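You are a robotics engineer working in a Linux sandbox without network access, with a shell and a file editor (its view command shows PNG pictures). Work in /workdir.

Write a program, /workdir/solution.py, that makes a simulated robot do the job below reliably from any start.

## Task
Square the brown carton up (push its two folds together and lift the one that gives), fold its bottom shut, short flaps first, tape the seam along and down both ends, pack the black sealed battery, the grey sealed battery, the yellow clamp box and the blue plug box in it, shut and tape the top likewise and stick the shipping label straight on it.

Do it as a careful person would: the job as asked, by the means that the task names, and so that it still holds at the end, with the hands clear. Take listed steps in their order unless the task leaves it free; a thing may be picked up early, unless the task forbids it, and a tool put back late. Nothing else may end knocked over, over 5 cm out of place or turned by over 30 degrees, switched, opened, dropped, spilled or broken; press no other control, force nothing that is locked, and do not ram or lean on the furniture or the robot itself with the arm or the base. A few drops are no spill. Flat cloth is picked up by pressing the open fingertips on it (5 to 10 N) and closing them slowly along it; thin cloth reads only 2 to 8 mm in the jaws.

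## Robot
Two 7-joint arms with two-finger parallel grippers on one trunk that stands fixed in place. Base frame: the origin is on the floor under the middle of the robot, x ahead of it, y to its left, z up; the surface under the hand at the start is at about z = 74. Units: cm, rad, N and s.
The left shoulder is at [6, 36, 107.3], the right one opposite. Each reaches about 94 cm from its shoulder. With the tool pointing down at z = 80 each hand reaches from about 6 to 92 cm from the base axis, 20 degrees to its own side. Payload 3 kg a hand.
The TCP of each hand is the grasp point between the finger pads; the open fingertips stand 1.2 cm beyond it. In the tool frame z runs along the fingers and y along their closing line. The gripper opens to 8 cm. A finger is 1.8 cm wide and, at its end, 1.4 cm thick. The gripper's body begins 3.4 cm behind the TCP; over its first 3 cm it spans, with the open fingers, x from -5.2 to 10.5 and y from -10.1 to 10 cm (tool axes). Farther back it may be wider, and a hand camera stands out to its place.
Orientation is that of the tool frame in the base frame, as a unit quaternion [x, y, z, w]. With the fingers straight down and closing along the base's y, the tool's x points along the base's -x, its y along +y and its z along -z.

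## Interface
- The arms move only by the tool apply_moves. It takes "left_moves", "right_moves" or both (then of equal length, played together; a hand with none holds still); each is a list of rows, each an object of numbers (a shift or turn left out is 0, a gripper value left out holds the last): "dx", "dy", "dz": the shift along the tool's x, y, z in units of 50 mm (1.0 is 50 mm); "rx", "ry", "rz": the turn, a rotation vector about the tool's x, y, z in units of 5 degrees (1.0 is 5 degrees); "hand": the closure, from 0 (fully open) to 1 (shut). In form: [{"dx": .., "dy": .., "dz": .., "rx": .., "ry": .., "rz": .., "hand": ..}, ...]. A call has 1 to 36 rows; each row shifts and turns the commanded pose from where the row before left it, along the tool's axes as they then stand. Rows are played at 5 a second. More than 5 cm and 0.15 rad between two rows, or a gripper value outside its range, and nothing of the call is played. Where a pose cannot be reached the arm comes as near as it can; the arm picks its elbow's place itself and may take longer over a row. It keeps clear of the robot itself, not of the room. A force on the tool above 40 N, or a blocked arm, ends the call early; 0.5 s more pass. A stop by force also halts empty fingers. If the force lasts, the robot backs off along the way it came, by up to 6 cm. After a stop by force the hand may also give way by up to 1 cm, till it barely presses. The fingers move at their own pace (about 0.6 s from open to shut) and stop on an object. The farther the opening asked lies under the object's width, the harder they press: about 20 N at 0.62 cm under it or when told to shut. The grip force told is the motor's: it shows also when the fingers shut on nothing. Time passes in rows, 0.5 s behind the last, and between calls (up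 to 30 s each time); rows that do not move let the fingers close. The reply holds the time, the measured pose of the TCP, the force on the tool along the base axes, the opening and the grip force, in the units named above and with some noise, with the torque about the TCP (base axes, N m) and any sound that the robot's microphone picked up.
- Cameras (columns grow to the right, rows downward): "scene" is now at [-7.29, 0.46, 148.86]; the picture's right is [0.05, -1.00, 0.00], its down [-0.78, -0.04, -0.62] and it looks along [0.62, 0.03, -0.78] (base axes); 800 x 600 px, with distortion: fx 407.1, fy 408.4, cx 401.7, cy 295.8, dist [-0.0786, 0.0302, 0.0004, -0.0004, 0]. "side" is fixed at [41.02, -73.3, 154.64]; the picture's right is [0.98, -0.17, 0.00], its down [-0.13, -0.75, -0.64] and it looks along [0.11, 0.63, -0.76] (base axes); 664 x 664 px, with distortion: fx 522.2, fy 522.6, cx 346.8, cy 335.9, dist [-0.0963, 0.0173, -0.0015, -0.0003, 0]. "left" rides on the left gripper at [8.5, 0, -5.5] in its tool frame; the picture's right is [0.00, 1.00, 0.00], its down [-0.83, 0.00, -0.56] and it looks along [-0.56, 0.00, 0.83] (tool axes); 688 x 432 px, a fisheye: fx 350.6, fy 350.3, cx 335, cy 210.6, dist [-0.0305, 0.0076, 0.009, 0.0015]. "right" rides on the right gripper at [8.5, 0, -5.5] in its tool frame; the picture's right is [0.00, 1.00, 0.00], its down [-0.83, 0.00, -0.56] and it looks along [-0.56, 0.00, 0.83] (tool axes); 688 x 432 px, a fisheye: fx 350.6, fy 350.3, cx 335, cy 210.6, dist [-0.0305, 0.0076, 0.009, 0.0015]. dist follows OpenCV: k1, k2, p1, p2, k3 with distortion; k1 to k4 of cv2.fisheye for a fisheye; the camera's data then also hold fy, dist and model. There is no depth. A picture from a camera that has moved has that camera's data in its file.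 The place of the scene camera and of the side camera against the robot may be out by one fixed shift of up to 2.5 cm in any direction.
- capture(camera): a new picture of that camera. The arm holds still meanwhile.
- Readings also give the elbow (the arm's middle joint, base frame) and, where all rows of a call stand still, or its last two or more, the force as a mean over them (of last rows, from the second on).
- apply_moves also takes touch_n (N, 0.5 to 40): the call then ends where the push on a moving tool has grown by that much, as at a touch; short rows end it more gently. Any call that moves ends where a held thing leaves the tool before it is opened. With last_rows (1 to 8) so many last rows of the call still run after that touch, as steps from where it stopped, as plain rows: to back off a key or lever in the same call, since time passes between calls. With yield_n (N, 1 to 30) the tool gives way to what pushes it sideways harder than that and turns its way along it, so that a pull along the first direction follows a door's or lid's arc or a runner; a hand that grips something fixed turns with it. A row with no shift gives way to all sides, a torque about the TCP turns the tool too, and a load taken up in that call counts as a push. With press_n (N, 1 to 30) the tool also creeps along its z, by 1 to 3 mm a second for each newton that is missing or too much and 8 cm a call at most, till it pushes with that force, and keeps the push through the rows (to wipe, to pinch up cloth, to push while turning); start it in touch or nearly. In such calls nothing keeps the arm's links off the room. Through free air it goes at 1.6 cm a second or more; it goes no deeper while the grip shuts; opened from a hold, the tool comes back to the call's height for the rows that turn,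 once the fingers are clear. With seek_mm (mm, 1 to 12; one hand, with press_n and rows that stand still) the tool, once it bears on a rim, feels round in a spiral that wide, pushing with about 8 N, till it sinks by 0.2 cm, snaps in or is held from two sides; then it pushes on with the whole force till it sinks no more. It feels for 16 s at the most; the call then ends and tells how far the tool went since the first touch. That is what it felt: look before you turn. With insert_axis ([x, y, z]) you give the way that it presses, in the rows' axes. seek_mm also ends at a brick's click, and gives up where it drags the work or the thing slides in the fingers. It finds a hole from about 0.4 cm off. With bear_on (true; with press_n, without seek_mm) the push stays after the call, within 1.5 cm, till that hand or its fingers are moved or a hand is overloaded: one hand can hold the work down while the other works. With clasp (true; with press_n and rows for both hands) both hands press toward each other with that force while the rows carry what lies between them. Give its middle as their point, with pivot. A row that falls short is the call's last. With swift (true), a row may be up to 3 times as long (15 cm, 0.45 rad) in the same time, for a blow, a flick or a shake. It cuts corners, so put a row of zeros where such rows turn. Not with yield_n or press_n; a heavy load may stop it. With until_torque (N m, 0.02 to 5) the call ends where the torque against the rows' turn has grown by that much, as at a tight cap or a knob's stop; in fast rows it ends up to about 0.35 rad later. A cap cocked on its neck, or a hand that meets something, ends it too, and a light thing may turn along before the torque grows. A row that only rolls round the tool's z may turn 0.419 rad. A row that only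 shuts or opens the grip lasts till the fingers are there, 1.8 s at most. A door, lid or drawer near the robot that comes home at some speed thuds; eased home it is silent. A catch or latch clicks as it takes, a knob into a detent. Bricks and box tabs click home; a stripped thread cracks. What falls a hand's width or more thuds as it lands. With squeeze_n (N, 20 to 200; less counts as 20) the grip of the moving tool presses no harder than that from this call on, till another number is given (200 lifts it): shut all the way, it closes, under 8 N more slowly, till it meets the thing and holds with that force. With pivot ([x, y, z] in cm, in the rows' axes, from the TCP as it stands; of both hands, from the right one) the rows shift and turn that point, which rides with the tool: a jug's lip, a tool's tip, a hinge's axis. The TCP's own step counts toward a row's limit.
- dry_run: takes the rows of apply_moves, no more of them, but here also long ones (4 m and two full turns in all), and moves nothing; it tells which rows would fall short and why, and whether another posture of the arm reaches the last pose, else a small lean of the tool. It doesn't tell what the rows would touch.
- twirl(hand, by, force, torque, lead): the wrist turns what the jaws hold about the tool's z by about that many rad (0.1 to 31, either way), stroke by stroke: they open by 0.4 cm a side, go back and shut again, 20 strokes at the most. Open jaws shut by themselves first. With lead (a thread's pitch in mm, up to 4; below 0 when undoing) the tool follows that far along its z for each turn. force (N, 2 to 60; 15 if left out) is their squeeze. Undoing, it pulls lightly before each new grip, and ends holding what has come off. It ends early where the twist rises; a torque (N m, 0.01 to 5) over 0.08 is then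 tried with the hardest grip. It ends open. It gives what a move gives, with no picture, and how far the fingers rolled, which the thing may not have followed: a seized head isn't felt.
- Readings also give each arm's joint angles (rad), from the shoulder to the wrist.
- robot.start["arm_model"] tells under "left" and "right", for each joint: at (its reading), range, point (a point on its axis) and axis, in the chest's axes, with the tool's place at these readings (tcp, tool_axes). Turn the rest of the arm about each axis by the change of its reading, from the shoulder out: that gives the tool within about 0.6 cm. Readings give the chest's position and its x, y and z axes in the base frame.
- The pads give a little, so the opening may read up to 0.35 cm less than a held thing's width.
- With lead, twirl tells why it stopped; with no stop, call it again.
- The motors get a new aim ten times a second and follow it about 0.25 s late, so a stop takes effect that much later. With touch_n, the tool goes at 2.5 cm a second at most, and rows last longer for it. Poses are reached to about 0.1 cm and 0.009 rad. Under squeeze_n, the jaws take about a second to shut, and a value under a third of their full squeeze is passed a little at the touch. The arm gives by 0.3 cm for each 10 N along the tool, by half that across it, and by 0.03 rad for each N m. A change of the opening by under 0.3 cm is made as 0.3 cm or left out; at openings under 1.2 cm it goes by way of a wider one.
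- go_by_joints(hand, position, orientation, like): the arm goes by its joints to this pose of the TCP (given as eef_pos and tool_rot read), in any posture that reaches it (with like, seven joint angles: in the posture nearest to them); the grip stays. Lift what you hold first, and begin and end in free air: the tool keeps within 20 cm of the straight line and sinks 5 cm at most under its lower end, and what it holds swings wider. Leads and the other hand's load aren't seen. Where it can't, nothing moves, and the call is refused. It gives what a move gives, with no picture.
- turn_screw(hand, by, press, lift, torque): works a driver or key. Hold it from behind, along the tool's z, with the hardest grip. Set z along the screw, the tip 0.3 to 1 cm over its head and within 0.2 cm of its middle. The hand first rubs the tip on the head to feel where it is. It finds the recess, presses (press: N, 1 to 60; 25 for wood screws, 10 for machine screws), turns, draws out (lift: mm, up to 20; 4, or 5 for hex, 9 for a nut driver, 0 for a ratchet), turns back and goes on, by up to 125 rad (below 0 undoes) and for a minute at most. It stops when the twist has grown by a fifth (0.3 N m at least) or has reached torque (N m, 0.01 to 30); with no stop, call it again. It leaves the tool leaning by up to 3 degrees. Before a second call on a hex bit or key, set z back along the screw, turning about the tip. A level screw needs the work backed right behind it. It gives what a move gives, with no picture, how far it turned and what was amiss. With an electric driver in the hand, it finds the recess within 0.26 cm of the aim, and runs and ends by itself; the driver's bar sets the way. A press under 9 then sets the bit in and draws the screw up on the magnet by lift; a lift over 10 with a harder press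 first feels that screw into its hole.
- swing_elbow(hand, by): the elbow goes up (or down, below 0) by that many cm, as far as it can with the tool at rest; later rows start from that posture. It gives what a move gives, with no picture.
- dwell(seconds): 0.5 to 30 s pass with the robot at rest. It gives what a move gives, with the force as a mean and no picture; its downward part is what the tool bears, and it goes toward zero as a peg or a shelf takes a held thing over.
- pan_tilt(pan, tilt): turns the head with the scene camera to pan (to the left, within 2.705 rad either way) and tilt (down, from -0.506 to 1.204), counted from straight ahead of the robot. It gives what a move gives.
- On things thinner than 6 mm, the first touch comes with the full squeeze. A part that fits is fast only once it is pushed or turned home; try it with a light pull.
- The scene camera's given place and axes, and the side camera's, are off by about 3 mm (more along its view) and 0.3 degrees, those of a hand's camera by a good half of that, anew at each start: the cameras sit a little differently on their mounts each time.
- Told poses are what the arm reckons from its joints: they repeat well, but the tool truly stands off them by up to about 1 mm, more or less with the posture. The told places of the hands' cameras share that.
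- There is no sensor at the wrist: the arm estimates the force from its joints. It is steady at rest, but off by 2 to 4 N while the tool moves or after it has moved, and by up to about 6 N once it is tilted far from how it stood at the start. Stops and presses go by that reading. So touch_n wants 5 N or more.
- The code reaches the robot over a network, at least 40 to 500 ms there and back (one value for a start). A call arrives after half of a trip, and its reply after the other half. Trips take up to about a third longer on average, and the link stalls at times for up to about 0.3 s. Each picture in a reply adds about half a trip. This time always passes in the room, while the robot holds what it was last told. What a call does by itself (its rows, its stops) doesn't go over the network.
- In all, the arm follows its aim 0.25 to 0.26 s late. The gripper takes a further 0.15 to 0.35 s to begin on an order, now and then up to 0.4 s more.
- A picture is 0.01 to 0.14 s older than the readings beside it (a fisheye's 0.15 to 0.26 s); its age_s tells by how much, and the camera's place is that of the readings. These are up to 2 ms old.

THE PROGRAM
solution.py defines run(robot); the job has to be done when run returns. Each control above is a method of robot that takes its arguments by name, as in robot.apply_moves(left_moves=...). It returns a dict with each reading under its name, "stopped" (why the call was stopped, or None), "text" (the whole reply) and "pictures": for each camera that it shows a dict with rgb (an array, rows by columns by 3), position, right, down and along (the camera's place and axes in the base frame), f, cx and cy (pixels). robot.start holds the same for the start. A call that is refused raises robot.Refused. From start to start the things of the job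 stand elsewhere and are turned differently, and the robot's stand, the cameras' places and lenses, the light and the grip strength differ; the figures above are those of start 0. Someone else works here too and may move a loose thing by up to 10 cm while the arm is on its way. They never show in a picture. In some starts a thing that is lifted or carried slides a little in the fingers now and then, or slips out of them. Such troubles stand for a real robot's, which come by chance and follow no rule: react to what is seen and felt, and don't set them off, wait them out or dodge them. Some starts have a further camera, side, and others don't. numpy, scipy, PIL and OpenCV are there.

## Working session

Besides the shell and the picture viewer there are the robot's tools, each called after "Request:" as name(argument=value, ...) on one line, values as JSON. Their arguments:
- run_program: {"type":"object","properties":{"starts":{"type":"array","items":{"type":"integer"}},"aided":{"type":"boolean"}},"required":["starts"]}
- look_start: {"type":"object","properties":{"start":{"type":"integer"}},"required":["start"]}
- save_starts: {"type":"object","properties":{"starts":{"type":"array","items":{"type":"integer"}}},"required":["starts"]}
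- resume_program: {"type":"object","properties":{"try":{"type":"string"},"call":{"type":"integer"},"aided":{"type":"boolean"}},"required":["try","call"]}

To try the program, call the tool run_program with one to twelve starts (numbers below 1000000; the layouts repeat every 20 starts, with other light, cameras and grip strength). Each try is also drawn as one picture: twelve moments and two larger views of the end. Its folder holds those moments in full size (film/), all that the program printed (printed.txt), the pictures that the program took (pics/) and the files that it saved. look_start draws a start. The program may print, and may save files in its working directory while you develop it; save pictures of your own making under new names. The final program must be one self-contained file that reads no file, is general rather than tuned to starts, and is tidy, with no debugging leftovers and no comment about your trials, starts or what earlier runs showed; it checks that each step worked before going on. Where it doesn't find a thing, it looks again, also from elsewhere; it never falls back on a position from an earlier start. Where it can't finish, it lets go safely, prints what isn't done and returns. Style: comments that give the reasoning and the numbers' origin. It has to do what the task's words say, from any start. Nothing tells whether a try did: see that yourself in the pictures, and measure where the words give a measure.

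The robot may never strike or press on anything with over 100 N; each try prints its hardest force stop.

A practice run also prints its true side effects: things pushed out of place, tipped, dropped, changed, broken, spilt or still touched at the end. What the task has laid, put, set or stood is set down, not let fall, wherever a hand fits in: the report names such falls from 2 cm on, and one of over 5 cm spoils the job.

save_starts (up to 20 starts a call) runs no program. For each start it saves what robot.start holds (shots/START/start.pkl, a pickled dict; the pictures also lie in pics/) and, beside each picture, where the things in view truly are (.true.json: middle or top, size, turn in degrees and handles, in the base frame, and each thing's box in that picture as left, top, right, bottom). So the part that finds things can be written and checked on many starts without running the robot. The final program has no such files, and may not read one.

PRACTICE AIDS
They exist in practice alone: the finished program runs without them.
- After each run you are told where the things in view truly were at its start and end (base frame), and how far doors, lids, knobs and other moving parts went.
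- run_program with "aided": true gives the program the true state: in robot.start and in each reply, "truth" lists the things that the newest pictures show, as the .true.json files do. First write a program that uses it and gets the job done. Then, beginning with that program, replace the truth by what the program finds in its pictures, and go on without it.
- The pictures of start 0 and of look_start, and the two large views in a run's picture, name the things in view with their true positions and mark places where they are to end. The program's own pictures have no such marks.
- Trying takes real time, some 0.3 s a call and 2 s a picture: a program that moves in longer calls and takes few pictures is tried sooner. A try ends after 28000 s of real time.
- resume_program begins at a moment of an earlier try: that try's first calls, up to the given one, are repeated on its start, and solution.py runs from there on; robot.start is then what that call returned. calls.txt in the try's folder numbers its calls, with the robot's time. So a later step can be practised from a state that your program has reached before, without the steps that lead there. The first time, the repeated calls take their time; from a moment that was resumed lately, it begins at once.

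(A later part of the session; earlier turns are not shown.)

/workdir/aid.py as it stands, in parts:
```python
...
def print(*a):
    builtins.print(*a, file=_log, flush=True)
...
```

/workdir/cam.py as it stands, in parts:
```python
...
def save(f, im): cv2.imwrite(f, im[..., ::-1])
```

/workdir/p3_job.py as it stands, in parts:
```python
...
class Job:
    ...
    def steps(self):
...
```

```bash
cd /workdir && sed -n 700,1042p p3_job.py
```

```text
    def fold_bottom(self):
        self.attempt(lambda: self.spread_flap(64, 34), self.see_box)
        self.release_flap(34)
        self.fold()

    # -------------------------------------------------------------------------- taping

    def gun_goal(self):
        """Just short of the gun's own place; or, if it has to be turned over first, where there is room for that."""
        if self.gun.side < 0:
            return Place(self.home.x - 3, self.box.y - 34, -47, -1)
        return Place(*self.home.point(-2 * X)[:2], self.home.yaw + 6)

    def gun_route(self, others):
        """The cheapest way to the gun's goal, on a grid of its roll's place (2 cm) and its yaw (10 degrees).

        A step costs more the nearer the gun comes to other things, to the table's edge or to the end of the arms' reach.
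        """
        goal, taken = self.gun_goal(), np.zeros(PLAN.shape[:2], bool)
        for thing in others:
            taken |= footprint(corners([thing]))
        room = (ndimage.distance_transform_edt(~taken) - ndimage.distance_transform_edt(taken)) / 2
        hubs = PLAN[::4, ::4]
        far = np.minimum(*(np.linalg.norm(hubs - SHOULDER[:2] * (1, side), axis=2) for side in (1, -1)))
        cost = np.dstack([1 + 50 * ~on_table(self.edges, 6)[::4, ::4] + np.maximum(0, far - EASY_REACH)] * 36)
        points = (cloud(*[(low, (*high[:2], 0)) for low, high in GUN_PARTS]) - HUB)[:, :2]
        for k in range(36):
            shape = np.zeros((81, 81), np.uint8)
            shape[tuple(40 + np.round(2 * points @ Place(0, 0, 10 * k, goal.side).axes[:2, :2].T).astype(int).T)] = 1
            cost[..., k] += 3 * np.maximum(0, 3 - cv2.erode(room, shape)[::4, ::4])**2

        def state(place):
            return V(*(place.point(HUB)[:2] - hubs[0, 0]) / 2, place.yaw / 10)

        def cell(numbers):
            return tuple(np.round(numbers).astype(int) % cost.shape)

        steps = np.concatenate([np.eye(3, dtype=int), -np.eye(3, dtype=int)])
        left = np.full(cost.shape, np.inf)
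        left[cell(state(goal))] = 0
        for _ in range(120):
            left = np.minimum(left, cost + np.min([np.roll(left, step, (0, 1, 2)) for step in steps], axis=0))
        way = [np.round(state(self.gun))]
        while 0 < left[cell(way[-1])] < np.inf:
            way.append(min(way[-1] + steps, key=lambda numbers: left[cell(numbers)]))
        end = way[-1] + wrap(state(goal) - way[-1], 1)
        way = ndimage.uniform_filter1d([state(self.gun)] * 3 + way + [end] * 3, 5, axis=0, mode='nearest')
        return [Place(*(hubs[0, 0] + 2 * V(x, y) - Place(0, 0, 10 * k, goal.side).point(HUB)[:2]), 10 * k, goal.side)
                for x, y, k in way]

    def plan_slide(self):
        """The hand that can follow the gun's way the farthest with its fingertips on the roll, and its poses."""
        others = self.fixtures(gun=False) + self.goods() + [solid(self.box, (-12.5, -9, 0), (12.5, 9, self.crease + 4))]
        route, ways = self.gun_route(others), []
        for hand, spin, lean in itertools.product(HANDS, range(0, 360, 15), (0, 20, -20)):
            def wrist(pose):
                """How far the arm has to reach, and how far its last joint has to roll (it can from -119 to 209)."""
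                arm = backed(pose, 24)[0] - SHOULDER * (1, SIDE[hand], 1)
                return np.linalg.norm(arm), swing_and_roll(hand, pose[1])[1] + SIDE[hand] * bearing(arm)

            def can(pose):
                reach, roll = wrist(pose)
                return 25 < reach < EASY_REACH + 7 and -80 < roll < 185 and clearance(hand_cloud(pose, 7), others) > 0.5

            axes = rot(Z, spin) @ rot(Y, lean) @ DOWN
            poses = list(itertools.takewhile(can, (place(HUB, axes, TIP) for place in route)))
            if len(poses) > 4:
                ways.append((len(poses) - abs(lean) / 8 - abs(np.mean([wrist(pose)[1] for pose in poses]) - 50) / 50, hand, poses))
        for _, hand, poses in sorted(ways, key=lambda way: -way[0])[:12]:
            if self.arms.reaches(hand, way_over(hand, self.arms.aim[hand], poses[0], self.crease + 12)):
                return hand, poses
        raise Trouble('the tape gun lies where no hand gets at it')

    def slide_gun(self):
        """The open fingertips press on the roll, wide enough apart to turn it, and slide the gun along."""
        arms, (hand, poses) = self.arms, self.plan_slide()
        arms.travel(self.crease + 12, 7, **{hand: shifted(poses[0], 2.5 * Z)})
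        if arms.one(hand, shifted(poses[0], -0.5 * Z), step=0.3, touch_n=8):
            touch = arms.aim[hand][0] - poses[0][0]
            arms.one(hand, [shifted(pose, touch) for pose in poses[:1] * 4 + poses], step=2, turn=8, press_n=14, may_stop=True)
        arms.one(hand, shifted(arms.aim[hand], 3 * Z), step=1.5)

    def turn_gun_over(self):
        """Stands the gun on the edge that its roll and its roller make, and lays it over with a new grip."""
        arms, gun, edge = self.arms, self.gun, 8.33 * heading(43)
        laid = Place(*gun.point(2 * edge + 5.8 * unit(edge))[:2], gun.yaw + 94)

        def raised(place, deg, point, axes):
            hinge, turn = place.point(edge), rot(np.cross(Z, place.axes @ edge), deg)
            position, axes = place(point, axes)
            return hinge + turn @ (position - hinge), turn @ axes

        for place, angles, grip in ((gun, range(0, 91, 10), (GUN_GRIP - 2.8 * X, DOWN)),
                                    (laid, range(90, 29, -10), (GUN_GRIP - 10.5 * X, frame(edge, heading(133))))):
            way = [raised(place, deg, *grip) for deg in angles]
            arms.travel(30, 6, right=backed(way[0], 5))
            if arms.go(right=way[0], step=0.5, touch_n=12):
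                raise Trouble('the fingers missed the tape gun')
            arms.jaws(0, 'right', squeeze_n=85)
            arms.go(right=way, step=1.2, turn=4)
            arms.jaws(6, 'right')
            arms.go(right=backed(way[-1], 7), step=1)

    def see_gun(self, slack=12):
        """Looks at the gun from close by. One that has fallen is first brought back to within `slack` of its place."""
        def astray():
            goal, most = (self.home, slack) if self.gun.side > 0 else (self.gun_goal(), 5)
            return self.gun.apart(goal) > most or abs(wrap(self.gun.yaw - goal.yaw)) > 20

        for _ in range(16):
            before = self.gun
            if self.home and astray():
                self.slide_gun()
                self.find_gun()
                continue
            # Tilted toward the roll, the camera has the handle and the hub in one picture.
            self.arms.travel(self.crease + 12, OPEN, right=look_pose(before.point((-14, -2, 30)), before.point((-4, -1, 3)),
                                                                     -before.axes[:, 0]))
            self.gun, fit = see_gun_at(self.view('right'), before)
            if fit < 0.5:
                self.find_gun()
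            elif self.gun.apart(before) < 3 and before.side < 0:
                self.turn_gun_over()
                self.find_gun()
            elif self.gun.apart(before) < 3:
                self.home = self.home or self.gun
                if not astray():
                    return
        raise Trouble('the tape gun could not be brought back to its place')

    def take_gun(self):
        arms = self.arms
        for _ in range(3):
            self.see_gun()
            # On the handle alone a weak grip is prised open by 4 N at the roller. So the fingers
            # slide along it until one of them bears on the roll, which they push 0.8 cm ahead.
            short = self.gun(GUN_GRIP - 2 * X, DOWN)
            arms.travel(12, 5.5, right=shifted(short, 4 * Z))
            if not arms.go(right=short, step=0.5, touch_n=12):
                arms.jaws(2.7, 'right')
                arms.go(right=self.gun(GUN_GRIP + 0.8 * X, DOWN), step=0.4)
                arms.jaws(0, 'right', squeeze_n=85)
                if abs(arms.gap('right') - 2.2) < 0.5:
                    self.put_back['right'] = self.return_gun
                    return
                arms.jaws(4, 'right')
            arms.go(right=[short, shifted(short, 10 * Z)], step=2)
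        raise Trouble('the tape gun could not be picked up')

    def lifting_gun(self, slid=0.0):
        """The gun's head may lie under the label's free end, so it is swung aside before it is lifted."""
        grip, swung = GUN_GRIP - slid * X, rot(Z, 22) @ rot(Y, 2) @ DOWN
        return [self.gun(grip + 0.7 * Z, rot(Y, 2) @ DOWN), self.gun(grip + 0.7 * Z, swung), self.gun(grip + 10 * Z, swung)]

    def return_gun(self):
        arms, (_, y, high) = self.arms, self.roller_at()
        self.gun = self.home
        over = shifted(arms.aim['right'], max(0, self.crease + 5 - high) * Z)
        way = [over, shifted(over, -(y + 24) * Y)] if y > -12 else []
        arms.go(right=way + [self.roller(0, 12, 50, -28, 60, 20)], step=3.5)
        slid = self.gun_in_hand()[1]
        arms.go(right=self.lifting_gun(slid)[-1], step=3.5)
        arms.go(right=self.lifting_gun(slid)[::-1], step=1.6, turn=6)
        grip = GUN_GRIP - slid * X
        arms.go(right=self.gun(grip, DOWN), step=0.3, touch_n=10)
        arms.jaws(3.6, 'right')
        self.put_back.pop('right', None)
        arms.go(right=[self.gun(grip + by, DOWN) for by in (-1.2 * X, -1.2 * X + 12 * Z)], step=2.5)

    def gun_in_hand(self):
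        """By how much the gun is turned in the jaws, and how far it has slid out of them.

        The handle's top passes right under the hand's camera. It reaches 12.3 cm out of the fingers
        when it is held as it should be, and its end comes into the picture at 8.3.
        """
        view, (position, axes) = self.view('right'), self.arms.pose('right')
        xs, ys = np.arange(0, 8.3, 0.1), np.arange(-3.5, 3.5, 0.05)
        red = sample(view.colour('red')[0], view.project(position + [[axes @ (x, y, -1.45) for y in ys] for x in xs]))
        handle = xs[red.sum(1) > 15]
        if not len(handle):
            raise Trouble('the tape gun is not seen in the fingers')
        outer = red[xs > 5.7].sum(0) + 1e-6
        return bearing((7, outer @ ys / outer.sum())), 12.3 - handle[-1] if handle[-1] < 8 else 0.0

    def roller(self, x, high, lean, y=0, tip=0, yaw=0):
        """The pose with the roller there; `lean` turns the handle from upright toward the robot, `tip` to the left.

        The gun is carried low and tipped: should it slip, it then falls flat on the side that it lay on.
        """
        turned = rot(Z, self.askew)
        axes = rot(Z, yaw) @ rot(X, -tip) @ frame(Y, V(-sin(lean), 0, cos(lean)))
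        return self.box(V(x, y, high), axes @ turned.T, turned @ ROLLER)

    def roller_at(self):
        position, axes = self.arms.pose('right')
        return self.box.local(position + axes @ rot(Z, self.askew) @ ROLLER)

    def feel(self, start, toward, lean, give, most):
        """Steps the roller toward the carton until it lags its aim by `give`, or has gone `most`.

        The wrist's give is a finer gauge than the force that the arm estimates. A weak grip is
        prised open before the wrist gives that much; it then presses as hard as it can.
        Returns the last aim, and whether the give was reached.
        """
        def lag():
            return (aim - self.roller_at()) @ toward

        aim, gone = start, 0.0
        free = lag()
        while gone < most and lag() - free < give:
            gone = min(most, gone + max(0.2, give + 0.1 - (lag() - free)))
            aim = start + gone * toward
            self.arms.go(right=self.roller(aim[0], aim[2], lean), step=0.4)
        return aim, lag() - free >= give

    def touch(self, start, toward, give):
        aim, met = self.feel(start, toward, 8, give, 3.5)
        if not met:
            raise Trouble('the roller did not meet the carton')
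        return aim

    def run_tape(self):
        """Up the far wall, along the seam toward the robot, and down the near wall."""
        arms, box, top = self.arms, self.box, self.crease + 1.5 * BOARD
        wall = LONG + BOARD / 2 + ROLLER_RADIUS

        def on_both_flaps(high):
            return box(V(-7.5, 0, top + high), frame(slant(heading(-52), 33), -heading(-52)), TIP_FORE)

        def beside_seam(high):
            return box(V(-2, 6.3, top + high), frame(slant(-Y, 38), Y), TIP_FORE)

        arms.travel(top + 12, OPEN, left=on_both_flaps(7))
        arms.go(left=on_both_flaps(0.3), step=0.8)
        arms.bear('left', 16)
        straight, self.askew, low = self.gun_in_hand()[0], 0.0, top - 7
        arms.go(right=self.lifting_gun(), step=1.6, turn=6)
        arms.go(right=[self.roller(15, 12, 40, -32, 55), self.roller(17, low + 5, 20, -22, 50), self.roller(17, low + 1, 8, -12, 40),
                       self.roller(17, low, 8, -3, 25), self.roller(wall + 1.6, low, 8)], step=3)
        if self.gun_in_hand()[1]:
            raise Trouble('the tape gun has slid in the fingers')
        touching = self.touch(V(wall + 1.6, 0, low), -X, 0.25)
        corner = self.roller_at()[0] - ROLLER_RADIUS
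        # The tape's end takes hold under 5 N, at 0.1 cm of give a newton. It is then heard to unroll, every 2 cm.
        arms.listen()
        for give, most in ((0.48, 2.2), (0.64, 2.7), (0.8, 3.2)):
            arms.go(right=self.roller(touching[0], low, 8), step=0.5)
            far = self.feel(touching, -X, 8, give, most)[0][0]
            arms.go(right=self.roller(far, low + 2.6, 8), step=0.6)
            if 'rip' in arms.listen():
                break
            arms.go(right=self.roller(touching[0] + 0.5, low + 2.6, 8), step=1)
        else:
            raise Trouble('the tape does not take hold')
        arms.go(right=[self.roller(far, top - 0.5, 8), self.roller(corner + 0.6, top + 0.9, 8),
                       self.roller(corner + 0.2, top + 1.6, 8), self.roller(corner - 0.6, top + 1.8, 8)], step=0.6)
        high = self.touch(V(corner - 0.6, 0, top + 1.8), -Z, 0.2)[2]
        arms.go(right=self.roller(3.5, high, 8), step=0.7)
        # A third of the seam is taped and holds; the left hand makes way.
        arms.settle('left')
        arms.go(left=[shifted(arms.aim['left'], 3 * Z), shifted(arms.aim['left'], 5 * Z + 6 * Y), beside_seam(4)], step=2)
        arms.settle('left')
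        arms.go(left=beside_seam(0.3), step=1)
        arms.bear('left', 14)
        near = corner - 2 * LONG - BOARD
        arms.go(right=[self.roller(-5, high, 22), self.roller(near, high + 0.05, 55), self.roller(near - 1.0, high - 0.1, 60),
                       self.roller(near - 1.8, high - 1.0, 65), self.roller(near - 2.0, top - 1.2, 65)], step=0.7, turn=3)
        self.end_tape(near - 1.9, top, straight)
        arms.settle('left')
        arms.go(left=[shifted(arms.aim['left'], by) for by in (5 * Z, 8 * Z + 12 * Y)], step=3)

    def end_tape(self, start, top, straight):
        """Rolls the tape down the near wall and cuts it. A weak grip lets the gun turn by up to 8 degrees
        each time the roller is pressed on, so its handle is looked at before and after."""
        arms = self.arms
        self.askew = self.gun_in_hand()[0] - straight
        arms.listen()
        # The tape sticks on only if the roller meets the wall within about 2 cm of where it left the top.
        for depth in (0.8, 0.3, 1.3):
            arms.go(right=[self.roller(start, high, 65) for high in (self.roller_at()[2], top - depth)], step=0.7)
            x = self.feel(V(start, 0, top - depth), X, 65, 0.4, 1.9)[0][0]
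            if 'rip' in arms.listen():
                break
        reckoned = self.roller_at()
        level = 2 * top - depth - reckoned[2]               # the aim that puts the sagging roller level with the top
        self.askew = self.gun_in_hand()[0] - straight
        x += self.roller_at()[0] - reckoned[0]
        arms.go(right=self.roller(x, level - 7, 62), step=0.7, turn=3)
        arms.listen()
        # The blade trails the roller by 1.5 cm and meets the wall at a lean of 43 degrees, where the roll
        # just clears the carton's edge. Tilting on about the blade draws the tape taut over the teeth.
        for off, depth, lean in ((0, 6.8, 43), (0.2, 6.7, 41), (0.3, 6.5, 39), (0.7, 6.3, 37), (1.2, 6.2, 35), (2.0, 6.1, 33)):
            arms.go(right=self.roller(x - off, level - depth, lean), step=0.7, turn=3)
            if 'snap' in arms.listen():
                break
        # Tape that is not quite through parts as the gun goes sideways, while the left hand still holds the carton.
        arms.go(right=[self.roller(x - 3.6, top - 6, 38), self.roller(x - 4.2, top - 5, 35, -5, 10, 6)], step=1)
        # So near the shoulder, the hand would tip through the line of its forearm if it weren't yawed too.
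        arms.go(right=[self.roller(-16, top - 4, 35, -15, 32, 16), self.roller(-8, 12, 42, -23, 50, 20)], step=3)

    def taped(self):
        """Looks at the seam and at 4.5 cm of each end wall below it.

        The tape is glossy, so its own colour varies; but it is always redder than the card beside it, by 0.12 or more.
        """
        top, redder = self.crease + 1.5 * BOARD, []
        self.see_box(SHUT)
        self.arms.travel(top + 12, may_stop=True,
                         **{hand: self.box(V(16 * end, 3 * end, top + 10), frame(-Z, end * X)) for hand, end in SIDE.items()})
        for hand, end in SIDE.items():
            view = self.view(hand)
            line = V(*[(end * x, 0, top) for x in range(12)], *[(end * (LONG + BOARD / 2), 0, top - z) for z in (1.5, 2.5, 3.5, 4.5)])
            on, beside = (sample(view.red, view.project(self.box.point([line + y * Y for y in ys]))).mean(0)
                          for ys in ((-1.2, -0.6, 0.6, 1.2), (-4.4, -3.8, 3.8, 4.4)))
            redder += list(on - beside)
        return min(redder) > 0.06

    def tape(self):
        """If the gun slips out on its way back, it is fetched, and the seam is taped again only if that is needed."""
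        self.home, laid = None, False

        def once():
            self.park()
            if not laid:
                self.take_gun()
                self.run_tape()
                self.return_gun()
            self.see_gun(3.5)
            self.park()
            if not laid and not self.taped():
                raise Trouble('the tape does not lie along the whole seam and down both ends')

        def look_again():
            nonlocal laid
            self.see_box()
            laid = min(self.flaps[:2]) > 80 and self.taped()
            self.find_gun()

        self.attempt(once, look_again, 5)

    # -------------------------------------------------------------------------- packing
```

```bash
cd /workdir && cat ts.py && ls runs | tail -45 | tr '\n' ' ' && python3 ts.py 079 095 098 | cut -c1-260
```

```text
import re,sys,glob
for f in sorted(sum([glob.glob('runs/%s*/log.txt'%a) for a in sys.argv[1:]],[])):
    cur=None
    def out():
        if cur: print(f[5:-8],cur)
    for l in open(f):
        if '> take_gun' in l: out(); cur=''; n=0
        if cur is None: continue
        m=re.search(r'> feel \(array\(\[(.*?)\]\), (\S+), array\(\[(.*?)\]',l)
        if m:
            a,b=[[float(v) for v in m[k].split(',')] for k in (1,3)]
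            cur+=' | %s%.1f/%.2f%s'%('T' if a[0]<12.6 and a[2]>b[2]-9 and abs(a[2]-b[2])>.15 and abs(a[0]-b[0])<.2 else '',a[0],max(b[0]-a[0],b[2]-a[2],key=abs),'' if 'True' in m[2] else '-')
        m=re.search(r'R\[.*?g2\.\d/(\d+)N',l)
        if m and not cur: cur=m[1]+'N'
        if re.search(r' (run_tape|end_tape|feel):',l):
            if 'snap' in l: cur+=' SNAP'+re.search(r':(\d+)',l)[1]
            elif 'rip' in l and not cur.endswith(' r'): cur+=' r'
        if '> taped' in l: cur+=' '+l.split()[-1]
    out()
075_start8 075_start9 076_start7 077_start7 078_start7 079_start12 079_start13 079_start14 079_start15 079_start18 079_start5 080_start15 081_start15 082_start13 083_start13 084_start13 085_start13 086_start13 087_start14 088_start24 088_start32 088_start34 088_start36 088_start37 088_start39 089_start39 090_start39 091_start39 092_start37 093_start39 094_start39 095_start10 095_start36 095_start39 095_start4 095_start9 096_start9 097_start39 098_start112 098_start114 098_start116 098_start117 098_start119 098_start120 098_start130 079_start12 37N | 13.7/0.32 | 13.2/0.75 r | T12.1/0.26 r | -12.6/-0.40 r SNAP923 True
079_start13 26N | 13.5/0.36 | 11.5/0.79 r | T12.0/0.22 r | -12.7/-0.48 SNAP923 False False
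079_start13 25N | 13.5/0.42 | 11.8/0.97 r | T12.0/0.36 r | -12.9/-0.47 r SNAP923 True
079_start13 26N | 13.4/0.35 r | 11.3/0.75 SNAP889 r | T11.9/0.18 r | -13.2/-0.33 SNAP918 SNAP923 True
079_start15 36N | 13.6/0.34 | 12.9/0.76 r | T12.0/0.25 r | -12.3/-0.48 r SNAP923 True
079_start15 36N | 13.2/0.56 r | 12.7/0.95 SNAP889 r | T11.9/0.16 r | -13.3/-0.43 SNAP918 SNAP923 True
079_start18 43N | 13.7/0.29 | 13.2/0.77 r | T12.1/0.21 r | -12.8/-0.39 r SNAP918 False False
079_start18 44N | 13.5/0.33 | 12.9/0.77 r | T11.9/0.24 r | -12.7/-0.62 r SNAP918 True
079_start18 43N | 13.1/0.61 r | 12.5/1.07 SNAP889 r | 11.8/0.33 r | T-13.5/-0.35 SNAP918 SNAP918 True
079_start5 45N | 13.7/0.45 | 13.2/0.91 r | T12.3/0.28 r | -12.7/-0.28 r SNAP923 True
079_start5 45N r | 13.7/0.48 | 12.9/0.98 SNAP889 r | T12.2/0.51 r | -12.7/-0.40 SNAP918 SNAP918 True
095_start36 32N | 13.4/0.25 | 12.4/0.76 r | T11.7/0.19 r | -13.0/-0.45 r SNAP983 True
095_start39 41N | 13.3/0.24 | 12.7/0.73 r | T11.7/0.20 r | -13.3/-0.56 r SNAP983 True
095_start39 40N | 13.1/0.37 r | 12.6/0.87 SNAP939 r | T11.6/0.41 r | -13.5/-0.48 SNAP978 SNAP983 True
095_start4 41N | 13.6/0.26 | 12.9/0.86 r | T12.0/0.29 r | -12.6/-0.59 r SNAP983 True
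095_start4 42N r | 13.7/0.25 | 13.1/0.81 SNAP939 r | T12.0/0.21 r | -12.8/-0.51 SNAP978 SNAP983 True
095_start9 20N | 13.7/0.16 | 12.0/0.67 r | T11.9/0.16 r | T-12.1/-0.24- SNAP989 True
095_start9 20N
095_start9 21N | 13.4/0.29 r | 11.2/0.77 SNAP939 r | T11.8/0.26 r | T-12.3/-0.20- SNAP989 True
098_start112 30N | 13.6/0.31 | 12.8/0.81 r | T12.1/0.25 r | -12.5/-0.45 r SNAP999 True
098_start112 30N | 13.5/0.30 r | 12.3/0.84 SNAP949 r | T11.9/0.26 r | -13.2/-0.34 SNAP988 SNAP999 True
098_start114 28N | 13.7/0.16 | 12.8/0.63 r | T12.0/0.31 r | -12.1/-0.42- r SNAP999 True
098_start114 28N | 13.6/0.23 r | 12.6/0.76 SNAP949 r | T11.9/0.29 r | -12.6/-0.41 SNAP988 r SNAP999 True
098_start116 21N | 13.4/0.29 | 11.3/0.84 | 10.7/0.59- | 10.2/0.69-
098_start116 20N | 13.2/0.45 | 11.3/0.95 r | T11.7/0.28 r SNAP966 r | -12.4/-0.21- r SNAP999 False False
098_start116 21N | 13.3/0.27 | 11.1/0.63- | 10.6/0.51- | 10.1/0.61- False
098_start116 21N | 13.3/0.18 | 11.2/0.69 | 10.6/0.54- | 10.1/0.59- False
098_start116 21N | 13.7/0.20 | 11.6/0.44 | 11.0/0.53 | 10.5/0.51-
098_start117 37N | 13.5/0.28 | 12.5/0.83 r | T11.9/0.25 r | -12.4/-0.51 r SNAP993 True
098_start117 38N | 13.5/0.22 r | 12.5/0.72 SNAP949 r | T11.8/0.26 r | -13.2/-0.54 SNAP988 SNAP993 True
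098_start119 23N | 13.4/0.28 | 11.5/0.81 r | T11.8/0.22 r | -12.3/-0.34- SNAP999 False False
098_start119 24N | 13.5/0.29 | 11.8/0.82 r | T11.9/0.17 r | -12.9/-0.27 r SNAP999 True
098_start119 23N | 13.6/0.18 r | 11.8/0.70 SNAP949 r | T11.8/0.19 r | -12.3/-0.30- r SNAP993 SNAP999 True
098_start120 37N | 13.5/0.25 | 12.6/0.85 r | T11.9/0.21 r | -12.3/-0.60 r SNAP993 True
098_start120 36N | 13.3/0.35 r | 12.6/0.84 SNAP949 r | T11.8/0.25 r | -12.9/-0.54 SNAP988 SNAP993 True
098_start130 26N
```

```bash
cd /workdir && cat dbg.py && cat x1.py x2.py | head -80
```

```text
# ===== practice-only logging =====
import sys as _sys, json as _json, time as _time, traceback as _tb
_log = open('log.txt', 'w')
def LOG(*a): print(*a, file=_log, flush=True)
_T = {}; _W = ['']
JOINTS = True
_J0 = solid.__code__.co_firstlineno - 6
def _carton():
    o = []
    for n, v in _T.items():
        if n == 'brown carton inside': o.append('B%s/%d' % (v['top'], v['yaw']))
        elif n == 'brown carton' and abs(v['tilt'] - 90) > 1: o.append('C%s/%d/t%d' % (v['centre'], v['yaw'], v['tilt']))
        elif n.endswith('flap') and 1.5 <= abs(v['now']) and abs(v['now'] - 90) > 1.5: o.append('%s=%d' % (''.join(w[:1] if w != 'back' else 'k' for w in n.split()[2:4]), round(v['now'])))
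        elif n == 'red tape gun' and any(w in _W[0] for w in ('gun', 'run_tape', 'experi', 'feel')): o.append('G%s/%d/t%d' % (v['centre'], v['yaw'], v['tilt']) if _job[0].arms.gap('right') > 3 else 'Gh%s/%d/t%d' % (np.round((v['centre'] - _job[0].arms.pose('right')[0]) @ _job[0].arms.pose('right')[1] + V(2.8, -1.83, 0), 1).tolist(), v['yaw'], v['tilt']))
        elif n in GOODS and 'put_in' in _W[0] and v['centre'][1] < 20: o.append('%s%s/%d/t%d' % (n[:3], v['centre'], v['yaw'], v['tilt']))
        elif n.endswith('left wall'): o.append('w=%d' % v['now'])
    return ' '.join(sorted(o)).replace(', ', ',')
def _where():
    f = _sys._getframe(2)
    while f.f_code.co_name in ('go', 'one', 'travel', 'jaws', 'bear', 'wait', 'take', 'view', 'unwind', '<listcomp>', '<dictcomp>'): f = f.f_back
    return '%s:%d' % (f.f_code.co_name[:10], f.f_lineno - _J0)
_take = Arms.take
_prev = ''
_moved = [HANDS]
_go = Arms.go
def go(self, left=None, right=None, **k):
    _moved[0] = [h for h, w in zip(HANDS, (left, right)) if w is not None]
    try: return _go(self, left, right, **k)
    finally: _moved[0] = HANDS
Arms.go = go
def _logged(self, reply):
    _take(self, reply)
    if reply.get('truth') is not None:
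        _T.clear(); _T.update({t['name']: t for t in reply['truth']})
    if reply.get('pictures'):
        LOG('%6.1f %s PIC %s' % (self.now['time_s'], _where(), list(reply['pictures'])))
        with open('pics.jsonl', 'a') as f: f.write(_json.dumps(dict(t=reply.get('time_s'), at=_where(), cam=list(reply['pictures']), truth=reply.get('truth'), gap={h: self.gap(h) for h in HANDS}, state=_dump(_job[0]))) + '\n')
        return reply
    global _prev
    _W[0] = _where(); c = _carton(); c, _prev = ('' if c == _prev else c), c
    L = self.now; r = lambda v: '[' + ','.join('%.0f' % x for x in v) + ']'; q = lambda v: '[' + ','.join('%.1f' % x for x in v) + ']'
    short = [k[:12] + str(reply[k]) for k in reply if 'out of reach' in k]
    LOG('%6.1f' % L['time_s'], _where(), *['%s%s F%s g%.1f%s' % (h[0].upper(), q(L[h + '_eef_pos']), r(L[h + '_force']), L[h + '_finger_gap'], '/%dN' % L[h + '_finger_force'] if L[h + '_finger_force'] > 5 and L[h + '_finger_gap'] > 1 else '') for h in HANDS if h in _moved[0]], c,
        *(['J' + ''.join(q(L[h + '_joint angles']) for h in HANDS if h in _moved[0])] if JOINTS and {_sys._getframe(k).f_code.co_name for k in (1, 2, 3)} & {'travel', 'unwind', 'run_tape', 'end_tape', 'return_gun'} or short else []), reply.get('heard') or '', ('!! ' + reply['stopped'][11:130].replace('the force on the tool changed by as much as was asked', 'TOUCH').split('; the comm')[0]) if reply.get('stopped') else '', *short)
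    return reply
Arms.take = _logged
def _dump(o):
    if isinstance(o, Job): return {k: _dump(v) for k, v in vars(o).items() if k not in ('robot', 'arms', 'put_back')}
    if isinstance(o, Place): return ['#P', float(o.x), float(o.y), float(o.yaw), o.side]
    if isinstance(o, Item): return ['#I', o.name, _dump(o.place), list(o.size)]
    if isinstance(o, np.ndarray): return ['#A', o.tolist()]
    if isinstance(o, dict): return {k: _dump(v) for k, v in o.items()}
    if isinstance(o, (list, tuple)): return [_dump(v) for v in o]
    return o.item() if isinstance(o, np.generic) else o
def _load(o):
    if isinstance(o, dict): return {k: _load(v) for k, v in o.items()}
    if isinstance(o, list) and o and o[0] == '#P': return Place(*o[1:])
    if isinstance(o, list) and o and o[0] == '#I': return Item(o[1], _load(o[2]), tuple(o[3]))
    if isinstance(o, list) and o and o[0] == '#A': return np.array(o[1])
    if isinstance(o, list): return [_load(v) for v in o]
    return o
def _tr(n):
    t = _T.get(n); return t and '%s %s t%s' % (t.get('centre') or t.get('top'), t['yaw'], t.get('tilt'))
def _wrap(owner, name, show):
    f = getattr(owner, name) if owner else globals()[name]
    def g(*a, **k):
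        r = f(*a, **k); LOG('       >', name, show(r, *a)); return r
    setattr(owner, name, g) if owner else globals().__setitem__(name, g)
_wrap(Job, 'see_flat', lambda r, j: (j.flat, _tr('brown carton')))
_wrap(Job, 'count_in', lambda r, j: (round(j.filled), list(j.items)))
_wrap(Job, 'gun_in_hand', lambda r, j: np.round(r, 1))
_wrap(Job, 'taped', lambda r, j: r)
_lg = Job.let_go
def _let_go(j):
    e = _sys.exc_info()[1]; e and LOG('TROUBLE', repr(e)[:120], [f.name + ':' + str(f.lineno - _J0) for f in _tb.extract_tb(e.__traceback__)][-4:]); _lg(j)
Job.let_go = _let_go
_wrap(Job, 'see_tube', lambda r, j: (j.flat, round(j.opened), _tr('brown carton'), _carton()))
_wrap(Job, 'see_box', lambda r, j, *a: (j.box, np.round(j.flaps), _carton()))
_wrap(Job, 'still_there', lambda r, j, n: (r, n, j.items[n].place, j.items[n].size, _tr(n)))
_wrap(Job, 'find_item', lambda r, j, n, *a: (n, j.items[n].place, j.items[n].size, _tr(n)))
_wrap(Job, 'choose_station', lambda r, j: (j.station, j.start))
_wrap(Job, 'find_gun', lambda r, j, *a: (j.gun, j.gun.side, _tr('red tape gun')))
_wrap(Job, 'take_gun', lambda r, j: (j.gun, _tr('red tape gun')))
_wrap(Job, 'take_label', lambda r, j: (j.label, _tr('shipping label')))
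_wrap(Job, 'feel', lambda r, j, *a: (np.round(r[0], 2), r[1], np.round(j.roller_at(), 2)))
_wrap(Job, 'put_in', lambda r, j, i, *a: (i.name, _tr(i.name)))
_wrap(Arms, 'reaches', lambda r, a, h, w: (r, np.round(w[-1][0]), np.round(w[-1][1][:, 2], 1)))
_refine = refine
def refine(*a, **k):
    r = _refine(*a, **k)
    if _sys._getframe(1).f_code.co_name in ('see_box', 'see_tube', 'survey'): LOG('       > refine', np.round(r[0], 1), 'fit %.2f' % r[1])
    return r
_job = [None]
_steps = Job.steps
def _all_steps(self):
    _job[0] = self
    if RESUME: vars(self).update(_load(RESUME['state']))
    def logged(k, name, step):
        def go():
            LOG('=== STEP', k, name)
            with open('steps.jsonl', 'a') as f: f.write(_json.dumps(dict(step=k, t=self.arms.now['time_s'], state=_dump(self))) + '\n')
            try: step()
            except BaseException as e:
                LOG('FAILED', repr(e), ''.join(_tb.format_tb(e.__traceback__)[-3:]) if not isinstance(e, Trouble) else [f.name + ':' + str(f.lineno) for f in _tb.extract_tb(e.__traceback__)]); raise
        return name, go
    return [logged(k, *s) for k, s in enumerate(_steps(self))][RESUME['step'] if RESUME else 0:LAST + 1]
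Job.steps = _all_steps
DROPS = [('far', 2), ('near', 2), ('far', 3), ('near', 3),('near',4), ('far', 4)]
def experiment(j,a):
    top=j.crease+1.5*BOARD; wall=LONG+BOARD/2+ROLLER_RADIUS
    j.home=None
    for kind,t in DROPS:
        j.park(); j.take_gun()
        def on(high): return j.box(V(-7.5 if kind=='far' else 2, 0, top + high), frame(slant(heading(-52), 33), -heading(-52)), TIP_FORE)
        a.travel(top + 12, OPEN, left=on(7)); a.go(left=on(0.3), step=0.8); a.bear('left', 16)
        a.go(right=j.lifting_gun(), step=1.6, turn=6)
        j.askew=0
        if kind=='far':
            low=top-7; w=[j.roller(15, 12, 40, -32, 55), j.roller(17, low+5, 20, -22, 50), j.roller(17, low+1, 8, -12, 40), j.roller(17, low, 8, -3, 25),j.roller(wall + 1.6, low, 8)]
        else:
            w=[j.roller(0, 12, 50, -28, 60,20), j.roller(-8, 12, 42, -23, 50,20), j.roller(-16, top - 4, 35, -15, 32,16),j.roller(-17.5, top - 5, 35, -5, 10,6)]
        a.go(right=w[:t],step=3)
        LOG('DROP',kind,t,np.round(j.roller_at(),1))
        a.jaws(4,'right'); a.wait(1.5); LOG('LANDED',_tr('red tape gun'),_carton())
        j.put_back.clear(); j.let_go()
        j.see_box((50,50,89,89)); j.find_gun()
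        j.see_gun(3.5); LOG('HOME',j.home,_tr('red tape gun'))
def experiment(j,arms):
    j.home=None; j.park(); j.see_gun()
    home=j.home
    j.home=Place(home.x,home.y-2,-30); j.see_gun(4); j.home=home
    gun,edge=j.gun,8.33*heading(43)
    def raised(place, deg, point, axes):
        hinge, turn = place.point(edge), rot(np.cross(Z, place.axes @ edge), deg)
        position, axes = place(point, axes)
        return hinge + turn @ (position - hinge), turn @ axes
    way=[raised(gun,d,GUN_GRIP-2.8*X,DOWN) for d in range(0,91,10)]
    way+=[shifted(raised(gun,d,GUN_GRIP-2.8*X,DOWN),5.8*sin(d-90)*Z) for d in (100,110,120)]
    arms.travel(30,6,right=backed(way[0],5)); arms.go(right=way[0],step=.5); arms.jaws(0,'right',squeeze_n=85)
    arms.go(right=way,step=1.2,turn=4,may_stop=True); arms.jaws(8,'right'); arms.go(right=backed(arms.aim['right'],8),step=1,may_stop=True)
    arms.wait(1); LOG('LANDED',_tr('red tape gun'))
    j.let_go(); j.find_gun(); LOG('MARK')
    j.see_gun(3.5); LOG('HOME',j.home,_tr('red tape gun'))
```

```bash
cd /workdir && grep -n "take_gun" runs/098_start116/log.txt | head -3; awk '/> take_gun/{n++} n==1' runs/098_start116/log.txt | head -48 | cut -c1-200; python3 - <<'E'
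import json
for r in map(json.loads,open('runs/098_start116/steps.jsonl')):
    if r['step']==4: print({k:r['state'][k] for k in ('box','leaflet','gun','label','crease')})
E
grep -n "HUB\b.*=" p2_vision.py; grep -n -A28 "^def gun_" p2_vision.py | head -70
```

```text
167: 328.4 take_gun:838 R[47.0,-39.7,81.0] F[0,-1,0] g5.5 B[51.8,7.2,92.1]/180 G[49.5,-35.6,76.9]/35/t0 fb=53 ft=2 lb=88 rb=88 J[-0.1,0.2,-0.0,2.7,0.0,0.3,-0.7]  
168: 330.8 take_gun:839 R[46.8,-39.8,76.8] F[-0,-1,1] g5.5   
169: 332.1 take_gun:840 L[42.1,42.1,110.0] F[1,0,1] g8.0 R[46.8,-39.8,76.8] F[-0,-1,1] g2.7 B[51.8,7.2,92.1]/180 Gh[-1.8,0.1,-0.0]/35/t0 fb=53 ft=2 lb=88 rb=88  
       > take_gun ((49.8, -35.5, 35.0 deg), '[50.4, -35.2, 76.9] 35.0 t0')
 338.1 run_tape:933 L[44.3,7.4,101.4] F[-1,-2,0] g8.0 B[51.8,7.2,92.1]/180 Gh[0.0,-0.1,-0.0]/35/t0 fb=53 kb=50 lb=88 rb=88 w=88 J[0.4,-0.3,0.3,2.7,0.9,0.2,-1.0]  
 340.6 run_tape:934 L[44.3,7.3,94.8] F[-1,-3,7] g8.0 B[51.8,7.4,92.1]/180 Gh[0.0,-0.1,-0.0]/35/t0 fb=86 kb=86 J[0.5,-0.1,0.2,2.6,1.4,0.1,-1.5]  
 342.2 run_tape:935 L[44.5,7.0,94.3] F[-6,-1,15] g7.9 B[51.9,7.0,92.1]/180 Gh[-0.0,-0.1,-0.0]/35/t0 kt=2  
 342.2 gun_in_han:876 PIC ['right']
       > gun_in_hand [-1.5  0. ]
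 345.3 run_tape:937 R[48.4,-38.7,86.9] F[1,-0,-6] g2.2/21N B[52.0,7.0,92.1]/180 Gh[0.0,-0.1,-0.0]/57/t2 kt=2 J[-0.1,0.0,0.0,2.6,-0.1,0.5,-1.0]  
 351.7 run_tape:938 R[67.8,7.3,103.1] F[-1,2,-6] g2.2/21N B[52.0,7.0,92.1]/180 Gh[-0.0,-0.1,-0.1]/2/t90 w=88 J[-0.1,0.7,0.6,1.6,1.6,1.0,0.7]  
 351.7 gun_in_han:876 PIC ['right']
       > gun_in_hand [0.1 0. ]
 352.8 feel:913 R[67.5,7.3,103.1] F[0,1,-5] g2.2/20N B[52.0,7.0,92.1]/180 Gh[-0.0,-0.1,0.0]/2/t90 w=88  
 353.6 feel:913 R[67.2,7.3,103.0] F[0,1,-4] g2.2/21N B[52.0,7.0,92.1]/180 Gh[-0.1,-0.1,-0.0]/2/t90 w=88  
 354.4 feel:913 R[66.8,7.3,103.1] F[-0,0,-5] g2.2/20N B[52.0,7.0,92.1]/180 Gh[-0.0,-0.1,-0.0]/2/t90 w=88  
 355.3 feel:913 R[66.5,7.3,103.0] F[-0,1,-5] g2.2/21N B[52.0,7.0,92.1]/180 Gh[-0.1,-0.1,-0.1]/2/t90 w=88  
 356.1 feel:913 R[66.2,7.3,103.0] F[2,1,-4] g2.2/20N B[52.0,7.0,92.1]/180 Gh[0.0,-0.1,-0.0]/2/t90 w=88  
 356.9 feel:913 R[66.1,7.3,103.0] F[3,2,-5] g2.2/20N B[52.0,7.0,92.1]/180 Gh[-0.0,-0.1,-0.0]/2/t90 w=88  
       > feel (array([13.42,  0.  , 11.82]), np.True_, array([13.71, -0.07, 11.74]))
 357.7 run_tape:947 R[66.1,7.3,103.0] F[3,2,-5] g2.2/21N  J[-0.1,0.7,0.6,1.7,1.6,1.0,0.6]  
 358.8 feel:913 R[65.5,7.3,103.1] F[6,2,-4] g2.2/21N B[52.0,7.0,92.1]/180 Gh[0.0,0.0,-0.1]/1/t90 w=88  
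 359.6 feel:913 R[65.2,7.2,103.0] F[5,1,-4] g2.2/21N B[52.0,7.0,92.1]/180 Gh[0.0,0.1,-0.0]/3/t91 w=88  
 360.4 feel:913 R[65.0,7.2,103.0] F[6,1,-5] g2.3/21N B[52.0,7.0,92.1]/180 Gh[-0.0,0.1,0.0]/4/t91 w=88  
 361.3 feel:913 R[64.7,7.2,103.0] F[7,1,-6] g2.3/20N B[52.0,7.0,92.1]/180 Gh[0.0,0.1,-0.0]/5/t91 w=88  
 362.1 feel:913 R[64.5,7.1,103.0] F[8,1,-6] g2.3/20N B[52.0,7.0,92.1]/-180 Gh[-0.0,0.2,0.0]/6/t92 w=88  
 363.0 feel:913 R[64.5,7.1,103.1] F[7,0,-3] g2.4/21N   
 363.8 feel:913 R[64.2,7.1,103.1] F[8,0,-4] g2.4/21N B[52.0,7.0,92.1]/-180 Gh[0.1,0.2,0.0]/7/t92 w=88  
       > feel (array([11.28,  0.  , 11.82]), np.True_, array([12.12, -0.46, 11.77]))
 365.4 run_tape:949 R[64.0,7.3,105.6] F[2,2,-7] g2.4/20N B[52.0,7.0,92.1]/-180 Gh[0.0,0.2,0.1]/9/t93 w=88 J[-0.1,0.6,0.7,1.8,1.6,1.0,0.6]  
 366.6 run_tape:952 R[66.5,7.3,105.5] F[-1,2,-5] g2.2/21N B[52.0,7.0,92.1]/-180 Gh[-0.3,-0.1,0.1]/18/t93 w=88 J[-0.1,0.7,0.6,1.7,1.6,1.0,0.7]  
 368.5 run_tape:947 R[66.1,7.3,103.0] F[2,2,-4] g2.2/20N B[52.0,7.0,92.1]/-180 Gh[-0.3,-0.1,0.1]/16/t92 w=88 J[-0.1,0.7,0.6,1.7,1.6,1.0,0.6]  
 369.6 feel:913 R[65.4,7.3,103.0] F[5,2,-4] g2.2/21N B[52.0,7.0,92.1]/-180 Gh[-0.3,-0.0,0.1]/13/t92 w=88  
 370.6 feel:913 R[64.9,7.3,103.0] F[5,2,-4] g2.3/20N B[52.0,7.0,92.1]/-180 Gh[-0.2,0.1,0.1]/11/t92 w=88  
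 371.7 feel:913 R[64.5,7.2,103.0] F[7,3,-4] g2.4/21N B[52.0,7.0,92.1]/-180 Gh[-0.2,0.2,0.1]/9/t93 w=88  
 372.7 feel:913 R[64.1,7.3,103.1] F[7,3,-3] g2.4/21N B[52.0,7.0,92.1]/-180 Gh[-0.2,0.3,0.1]/7/t92 w=88  
 373.5 feel:913 R[63.8,7.2,103.1] F[8,2,-3] g2.5/20N B[52.0,7.0,92.1]/-180 Gh[-0.2,0.4,0.1]/7/t92 w=88  
 374.4 feel:913 R[63.5,7.2,103.1] F[7,2,-4] g2.5/21N B[52.0,7.0,92.1]/-180 Gh[-0.1,0.5,0.1]/6/t92 w=88  
       > feel (array([10.72,  0.  , 11.82]), np.False_, array([11.31, -0.16, 11.84]))
 376.2 run_tape:949 R[63.3,7.3,105.6] F[3,2,-6] g2.5/21N B[52.0,7.0,92.1]/-180 Gh[-0.2,0.4,0.1]/6/t92 w=88 J[-0.1,0.6,0.7,1.8,1.6,1.0,0.6]  
 377.8 run_tape:952 R[66.4,7.3,105.6] F[-0,2,-4] g2.2/21N B[52.0,7.0,92.1]/-180 Gh[-0.7,-0.1,0.1]/15/t92 w=88 J[-0.1,0.7,0.6,1.7,1.6,1.0,0.7]  
 379.6 run_tape:947 R[66.0,7.3,103.0] F[2,1,-4] g2.2/21N B[52.0,7.0,92.1]/-180 Gh[-0.8,-0.0,0.1]/14/t92 w=88 J[-0.1,0.7,0.6,1.7,1.6,1.0,0.6]  
 380.8 feel:913 R[65.2,7.3,103.0] F[4,1,-5] g2.2/20N B[52.0,7.0,92.1]/-180 Gh[-0.8,0.1,0.1]/9/t92 w=88  
 381.9 feel:913 R[64.7,7.2,103.0] F[7,3,-6] g2.3/20N B[52.0,7.0,92.1]/-180 Gh[-0.7,0.2,0.1]/8/t92 w=88  
 382.9 feel:913 R[64.2,7.2,103.1] F[8,2,-4] g2.4/20N B[52.0,7.0,92.1]/-180 Gh[-0.7,0.3,0.1]/6/t92 w=88  
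 383.9 feel:913 R[63.7,7.2,103.1] F[8,1,-2] g2.5/20N B[52.0,7.0,92.1]/-180 Gh[-0.6,0.4,0.1]/5/t92 w=88  
 384.9 feel:913 R[63.3,7.2,103.1] F[8,1,-3] g2.5/20N B[52.0,7.0,92.1]/-180 Gh[-0.5,0.5,0.1]/4/t92 w=88  
 385.8 feel:913 R[63.1,7.3,103.2] F[8,1,-4] g2.6/20N B[52.0,7.0,92.1]/-180 Gh[-0.6,0.7,0.1]/3/t92 w=88  
       > feel (array([10.22,  0.  , 11.82]), np.False_, array([10.91, -0.13, 11.86]))
 387.4 run_tape:949 R[62.8,7.3,105.5] F[3,1,-6] g2.6/20N B[52.0,7.0,92.1]/-180 Gh[-0.5,0.7,0.1]/3/t91 w=88 J[-0.1,0.6,0.7,1.8,1.7,1.0,0.6]  
 388.8 run_tape:952 R[66.4,7.3,105.5] F[-2,1,-5] g2.2/21N B[52.0,7.1,92.1]/-180 Gh[-1.2,-0.0,0.1]/10/t91 w=88 J[-0.1,0.7,0.6,1.7,1.6,1.0,0.7]  
{'box': ['#P', 51.83720978051174, 7.457931236438794, -0.0806510497275535, 1], 'leaflet': ['#P', 84.55577726775577, 7.9027479936199505, -4.03118962338509, 1], 'gun': ['#P', 49.59963105609569, -35.19151889433754, 35.70584958177031, 1], 'label': ['#P', 71.27406218290723, -21.52506435135072, -0.19448157445405162, 1], 'crease': 18.3}
350:HUB = V(3.62, 1.02, 5.55)
```

```bash
cd /workdir && sed -n 340,385p p2_vision.py; grep -n PIC runs/098_start116/log.txt | sed -n 12,22p; ls runs/098_start116/pics | sed -n 1,40p | tr '\n' ' '; sed -n 396,412p p3_job.py
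```

```text
# The carton: half its length and width to the middle of the board, the board and a flap's width.
LONG, SHORT, BOARD, FLAP = 12.17, 8.68, 0.35, 8.6
# The height of the short flaps' creases when it stands on its open top flaps, and on its shut bottom.
ON_FLAPS, ON_BOTTOM = 18.3, 9.95
# Flat or as a tube its frame lies in the middle of the long wall that is on the table, with x
# toward the fold that has to be lifted. The upper layer's slots lie one short wall from the other fold.
FLAT = block((-11.9, -13.7, 0), (29.1, 13.7, 0.9))
SLOT = 2 * SHORT - LONG

# The red parts of the lying tape gun: the handle and the roll's hub. On its other side a plate hides some of both.
HUB = V(3.62, 1.02, 5.55)
GUN = {1: np.concatenate([block((-15.2, -2.8, 1.4), (-2.3, -0.85, 4.4)), disc(HUB, 3.75)]),
       -1: np.concatenate([block((-15.2, -2.8, 1.4), (-4, -0.85, 4.4)), np.maximum(disc(HUB, 3.75)[1:], (-9, 1.9, 0))])}
# The label lies on its feeder, x pointing away from its free end.
LABEL_HIGH = 7.5
LABEL = np.array([face(V(-5.7, -3.8, 0), 11.4 * X, 7.6 * Y)])
# The face of the instruction card leans back from its foot.
LEAFLET = np.array([face(V(0, -21, 0), 42 * Y, V(15.7, 0, 26.5))])
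FEEDER = block((-3.0, -5.9, 0), (8.3, 5.9, LABEL_HIGH))


def tube(numbers):
    """The carton lying with open ends: x, y, yaw and the angle of its short walls."""
    angle = np.clip(numbers[3], 0, 140)
    rise = 2 * (SHORT + BOARD / 2) * V(cos(angle), 0, sin(angle))
    near, along, deep = V(-LONG - BOARD / 2, -13.55, 0), (2 * LONG + BOARD) * X, 27.1 * Y
    return Place(*numbers[:3]).point([face(near, along, deep), face(near + rise, along, deep),
                                      face(near, rise, deep), face(near + along, rise, deep)])


def carton(numbers, crease):
    """The standing carton: x, y, yaw, its skew, and how far the flaps at +y, -y, +x and -x are folded in."""
    a, b = LONG + BOARD / 2, SHORT + BOARD / 2
    faces = [face(V(-a, -b, 0), 2 * a * X, 2 * b * Y)]
    for (out, along, far, half, high), fold in zip(((Y, X, b, a, crease + BOARD), (-Y, X, b, a, crease + BOARD),
                                                    (X, Y, a, b, crease), (-X, Y, a, b, crease)), numbers[4:]):
        faces.append(face(far * out - half * along, 2 * half * along, high * Z))
        half -= 0.4
        faces.append(face((far - 0.1) * out - half * along + high * Z, 2 * half * along,
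                          FLAP * (Z * cos(fold) - out * sin(fold))))
    faces = np.array(faces)
    faces[..., 0] += faces[..., 1] * sin(numbers[3])
    return Place(*numbers[:3]).point(faces)


class Item:
94: 157.8 watch:135 PIC ['left']
95: 157.8 watch:135 PIC ['right']
112: 198.2 watch:135 PIC ['left']
113: 198.2 watch:135 PIC ['right']
130: 232.9 watch:135 PIC ['left']
131: 232.9 watch:135 PIC ['right']
158: 318.4 watch:135 PIC ['left']
159: 318.4 watch:135 PIC ['right']
166: 325.9 see_gun:819 PIC ['right']
176: 342.2 gun_in_han:876 PIC ['right']
180: 351.7 gun_in_han:876 PIC ['right']
000_left.json 000_left.png 000_right.json 000_right.png 000_scene.json 000_scene.png 000_side.json 000_side.png 003_scene.json 003_scene.png 005_left.json 005_left.png 006_right.json 006_right.png 010_left.json 010_left.png 025_left.json 025_left.png 040_left.json 040_left.png 056_left.json 056_left.png 071_left.json 071_left.png 072_right.json 072_right.png 081_left.json 081_left.png 082_right.json 082_right.png 098_left.json 098_left.png 099_right.json 099_right.png 116_left.json 116_left.png 117_right.json 117_right.png 134_left.json 134_left.png         raise Trouble('there is no room for the %s' % name)

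    # -------------------------------------------------------------------------- making room

    def choose_station(self):
        """Both arms work best 52 cm ahead and a little to the left; the fixtures may ask for more."""
        fixtures = self.fixtures()

        def first_clear(places, room):
            rooms = [min(1.0, clearance(place.point(room), fixtures)) for place in places]
            return places[int(np.argmax(rooms))]

        xs = [x for x in (52, 51, 50, 49, 48) if x > self.edges[0] + 14] or [self.edges[0] + 14]
        self.station = first_clear([Place(x, y, 0) for y in range(7, 15) for x in xs], WORKING_ROOM)
        # Squaring takes 32 cm to the left, and beyond that the goods need 17 cm of table.
        first = int(np.clip(self.edges[3] - 49, 5, 13))
        self.start = first_clear([Place(self.station.x, y, -90) for y in range(first, 26)], SQUARING_ROOM)
```

```bash
cd /workdir && ls runs/098_start116/pics/*right.png | sed -n 7,14p; ls runs/098_start116/film; f=$(ls runs/098_start116/pics/*right.png | sed -n 9p); python3 -c "
from PIL import Image
im=Image.open('$f'); im.resize((1032,648)).save('v/a.png')"
```

```text
runs/098_start116/pics/135_right.png
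runs/098_start116/pics/167_right.png
runs/098_start116/pics/171_right.png
runs/098_start116/pics/181_right.png
runs/098_start116/pics/184_right.png
runs/098_start116/pics/226_right.png
runs/098_start116/pics/238_right.png
runs/098_start116/pics/243_right.png
00_0s.png
01_34s.png
02_72s.png
03_106s.png
04_169s.png
05_240s.png
06_336s.png
07_443s.png
08_596s.png
09_671s.png
10_777s.png
11_872s.png
```

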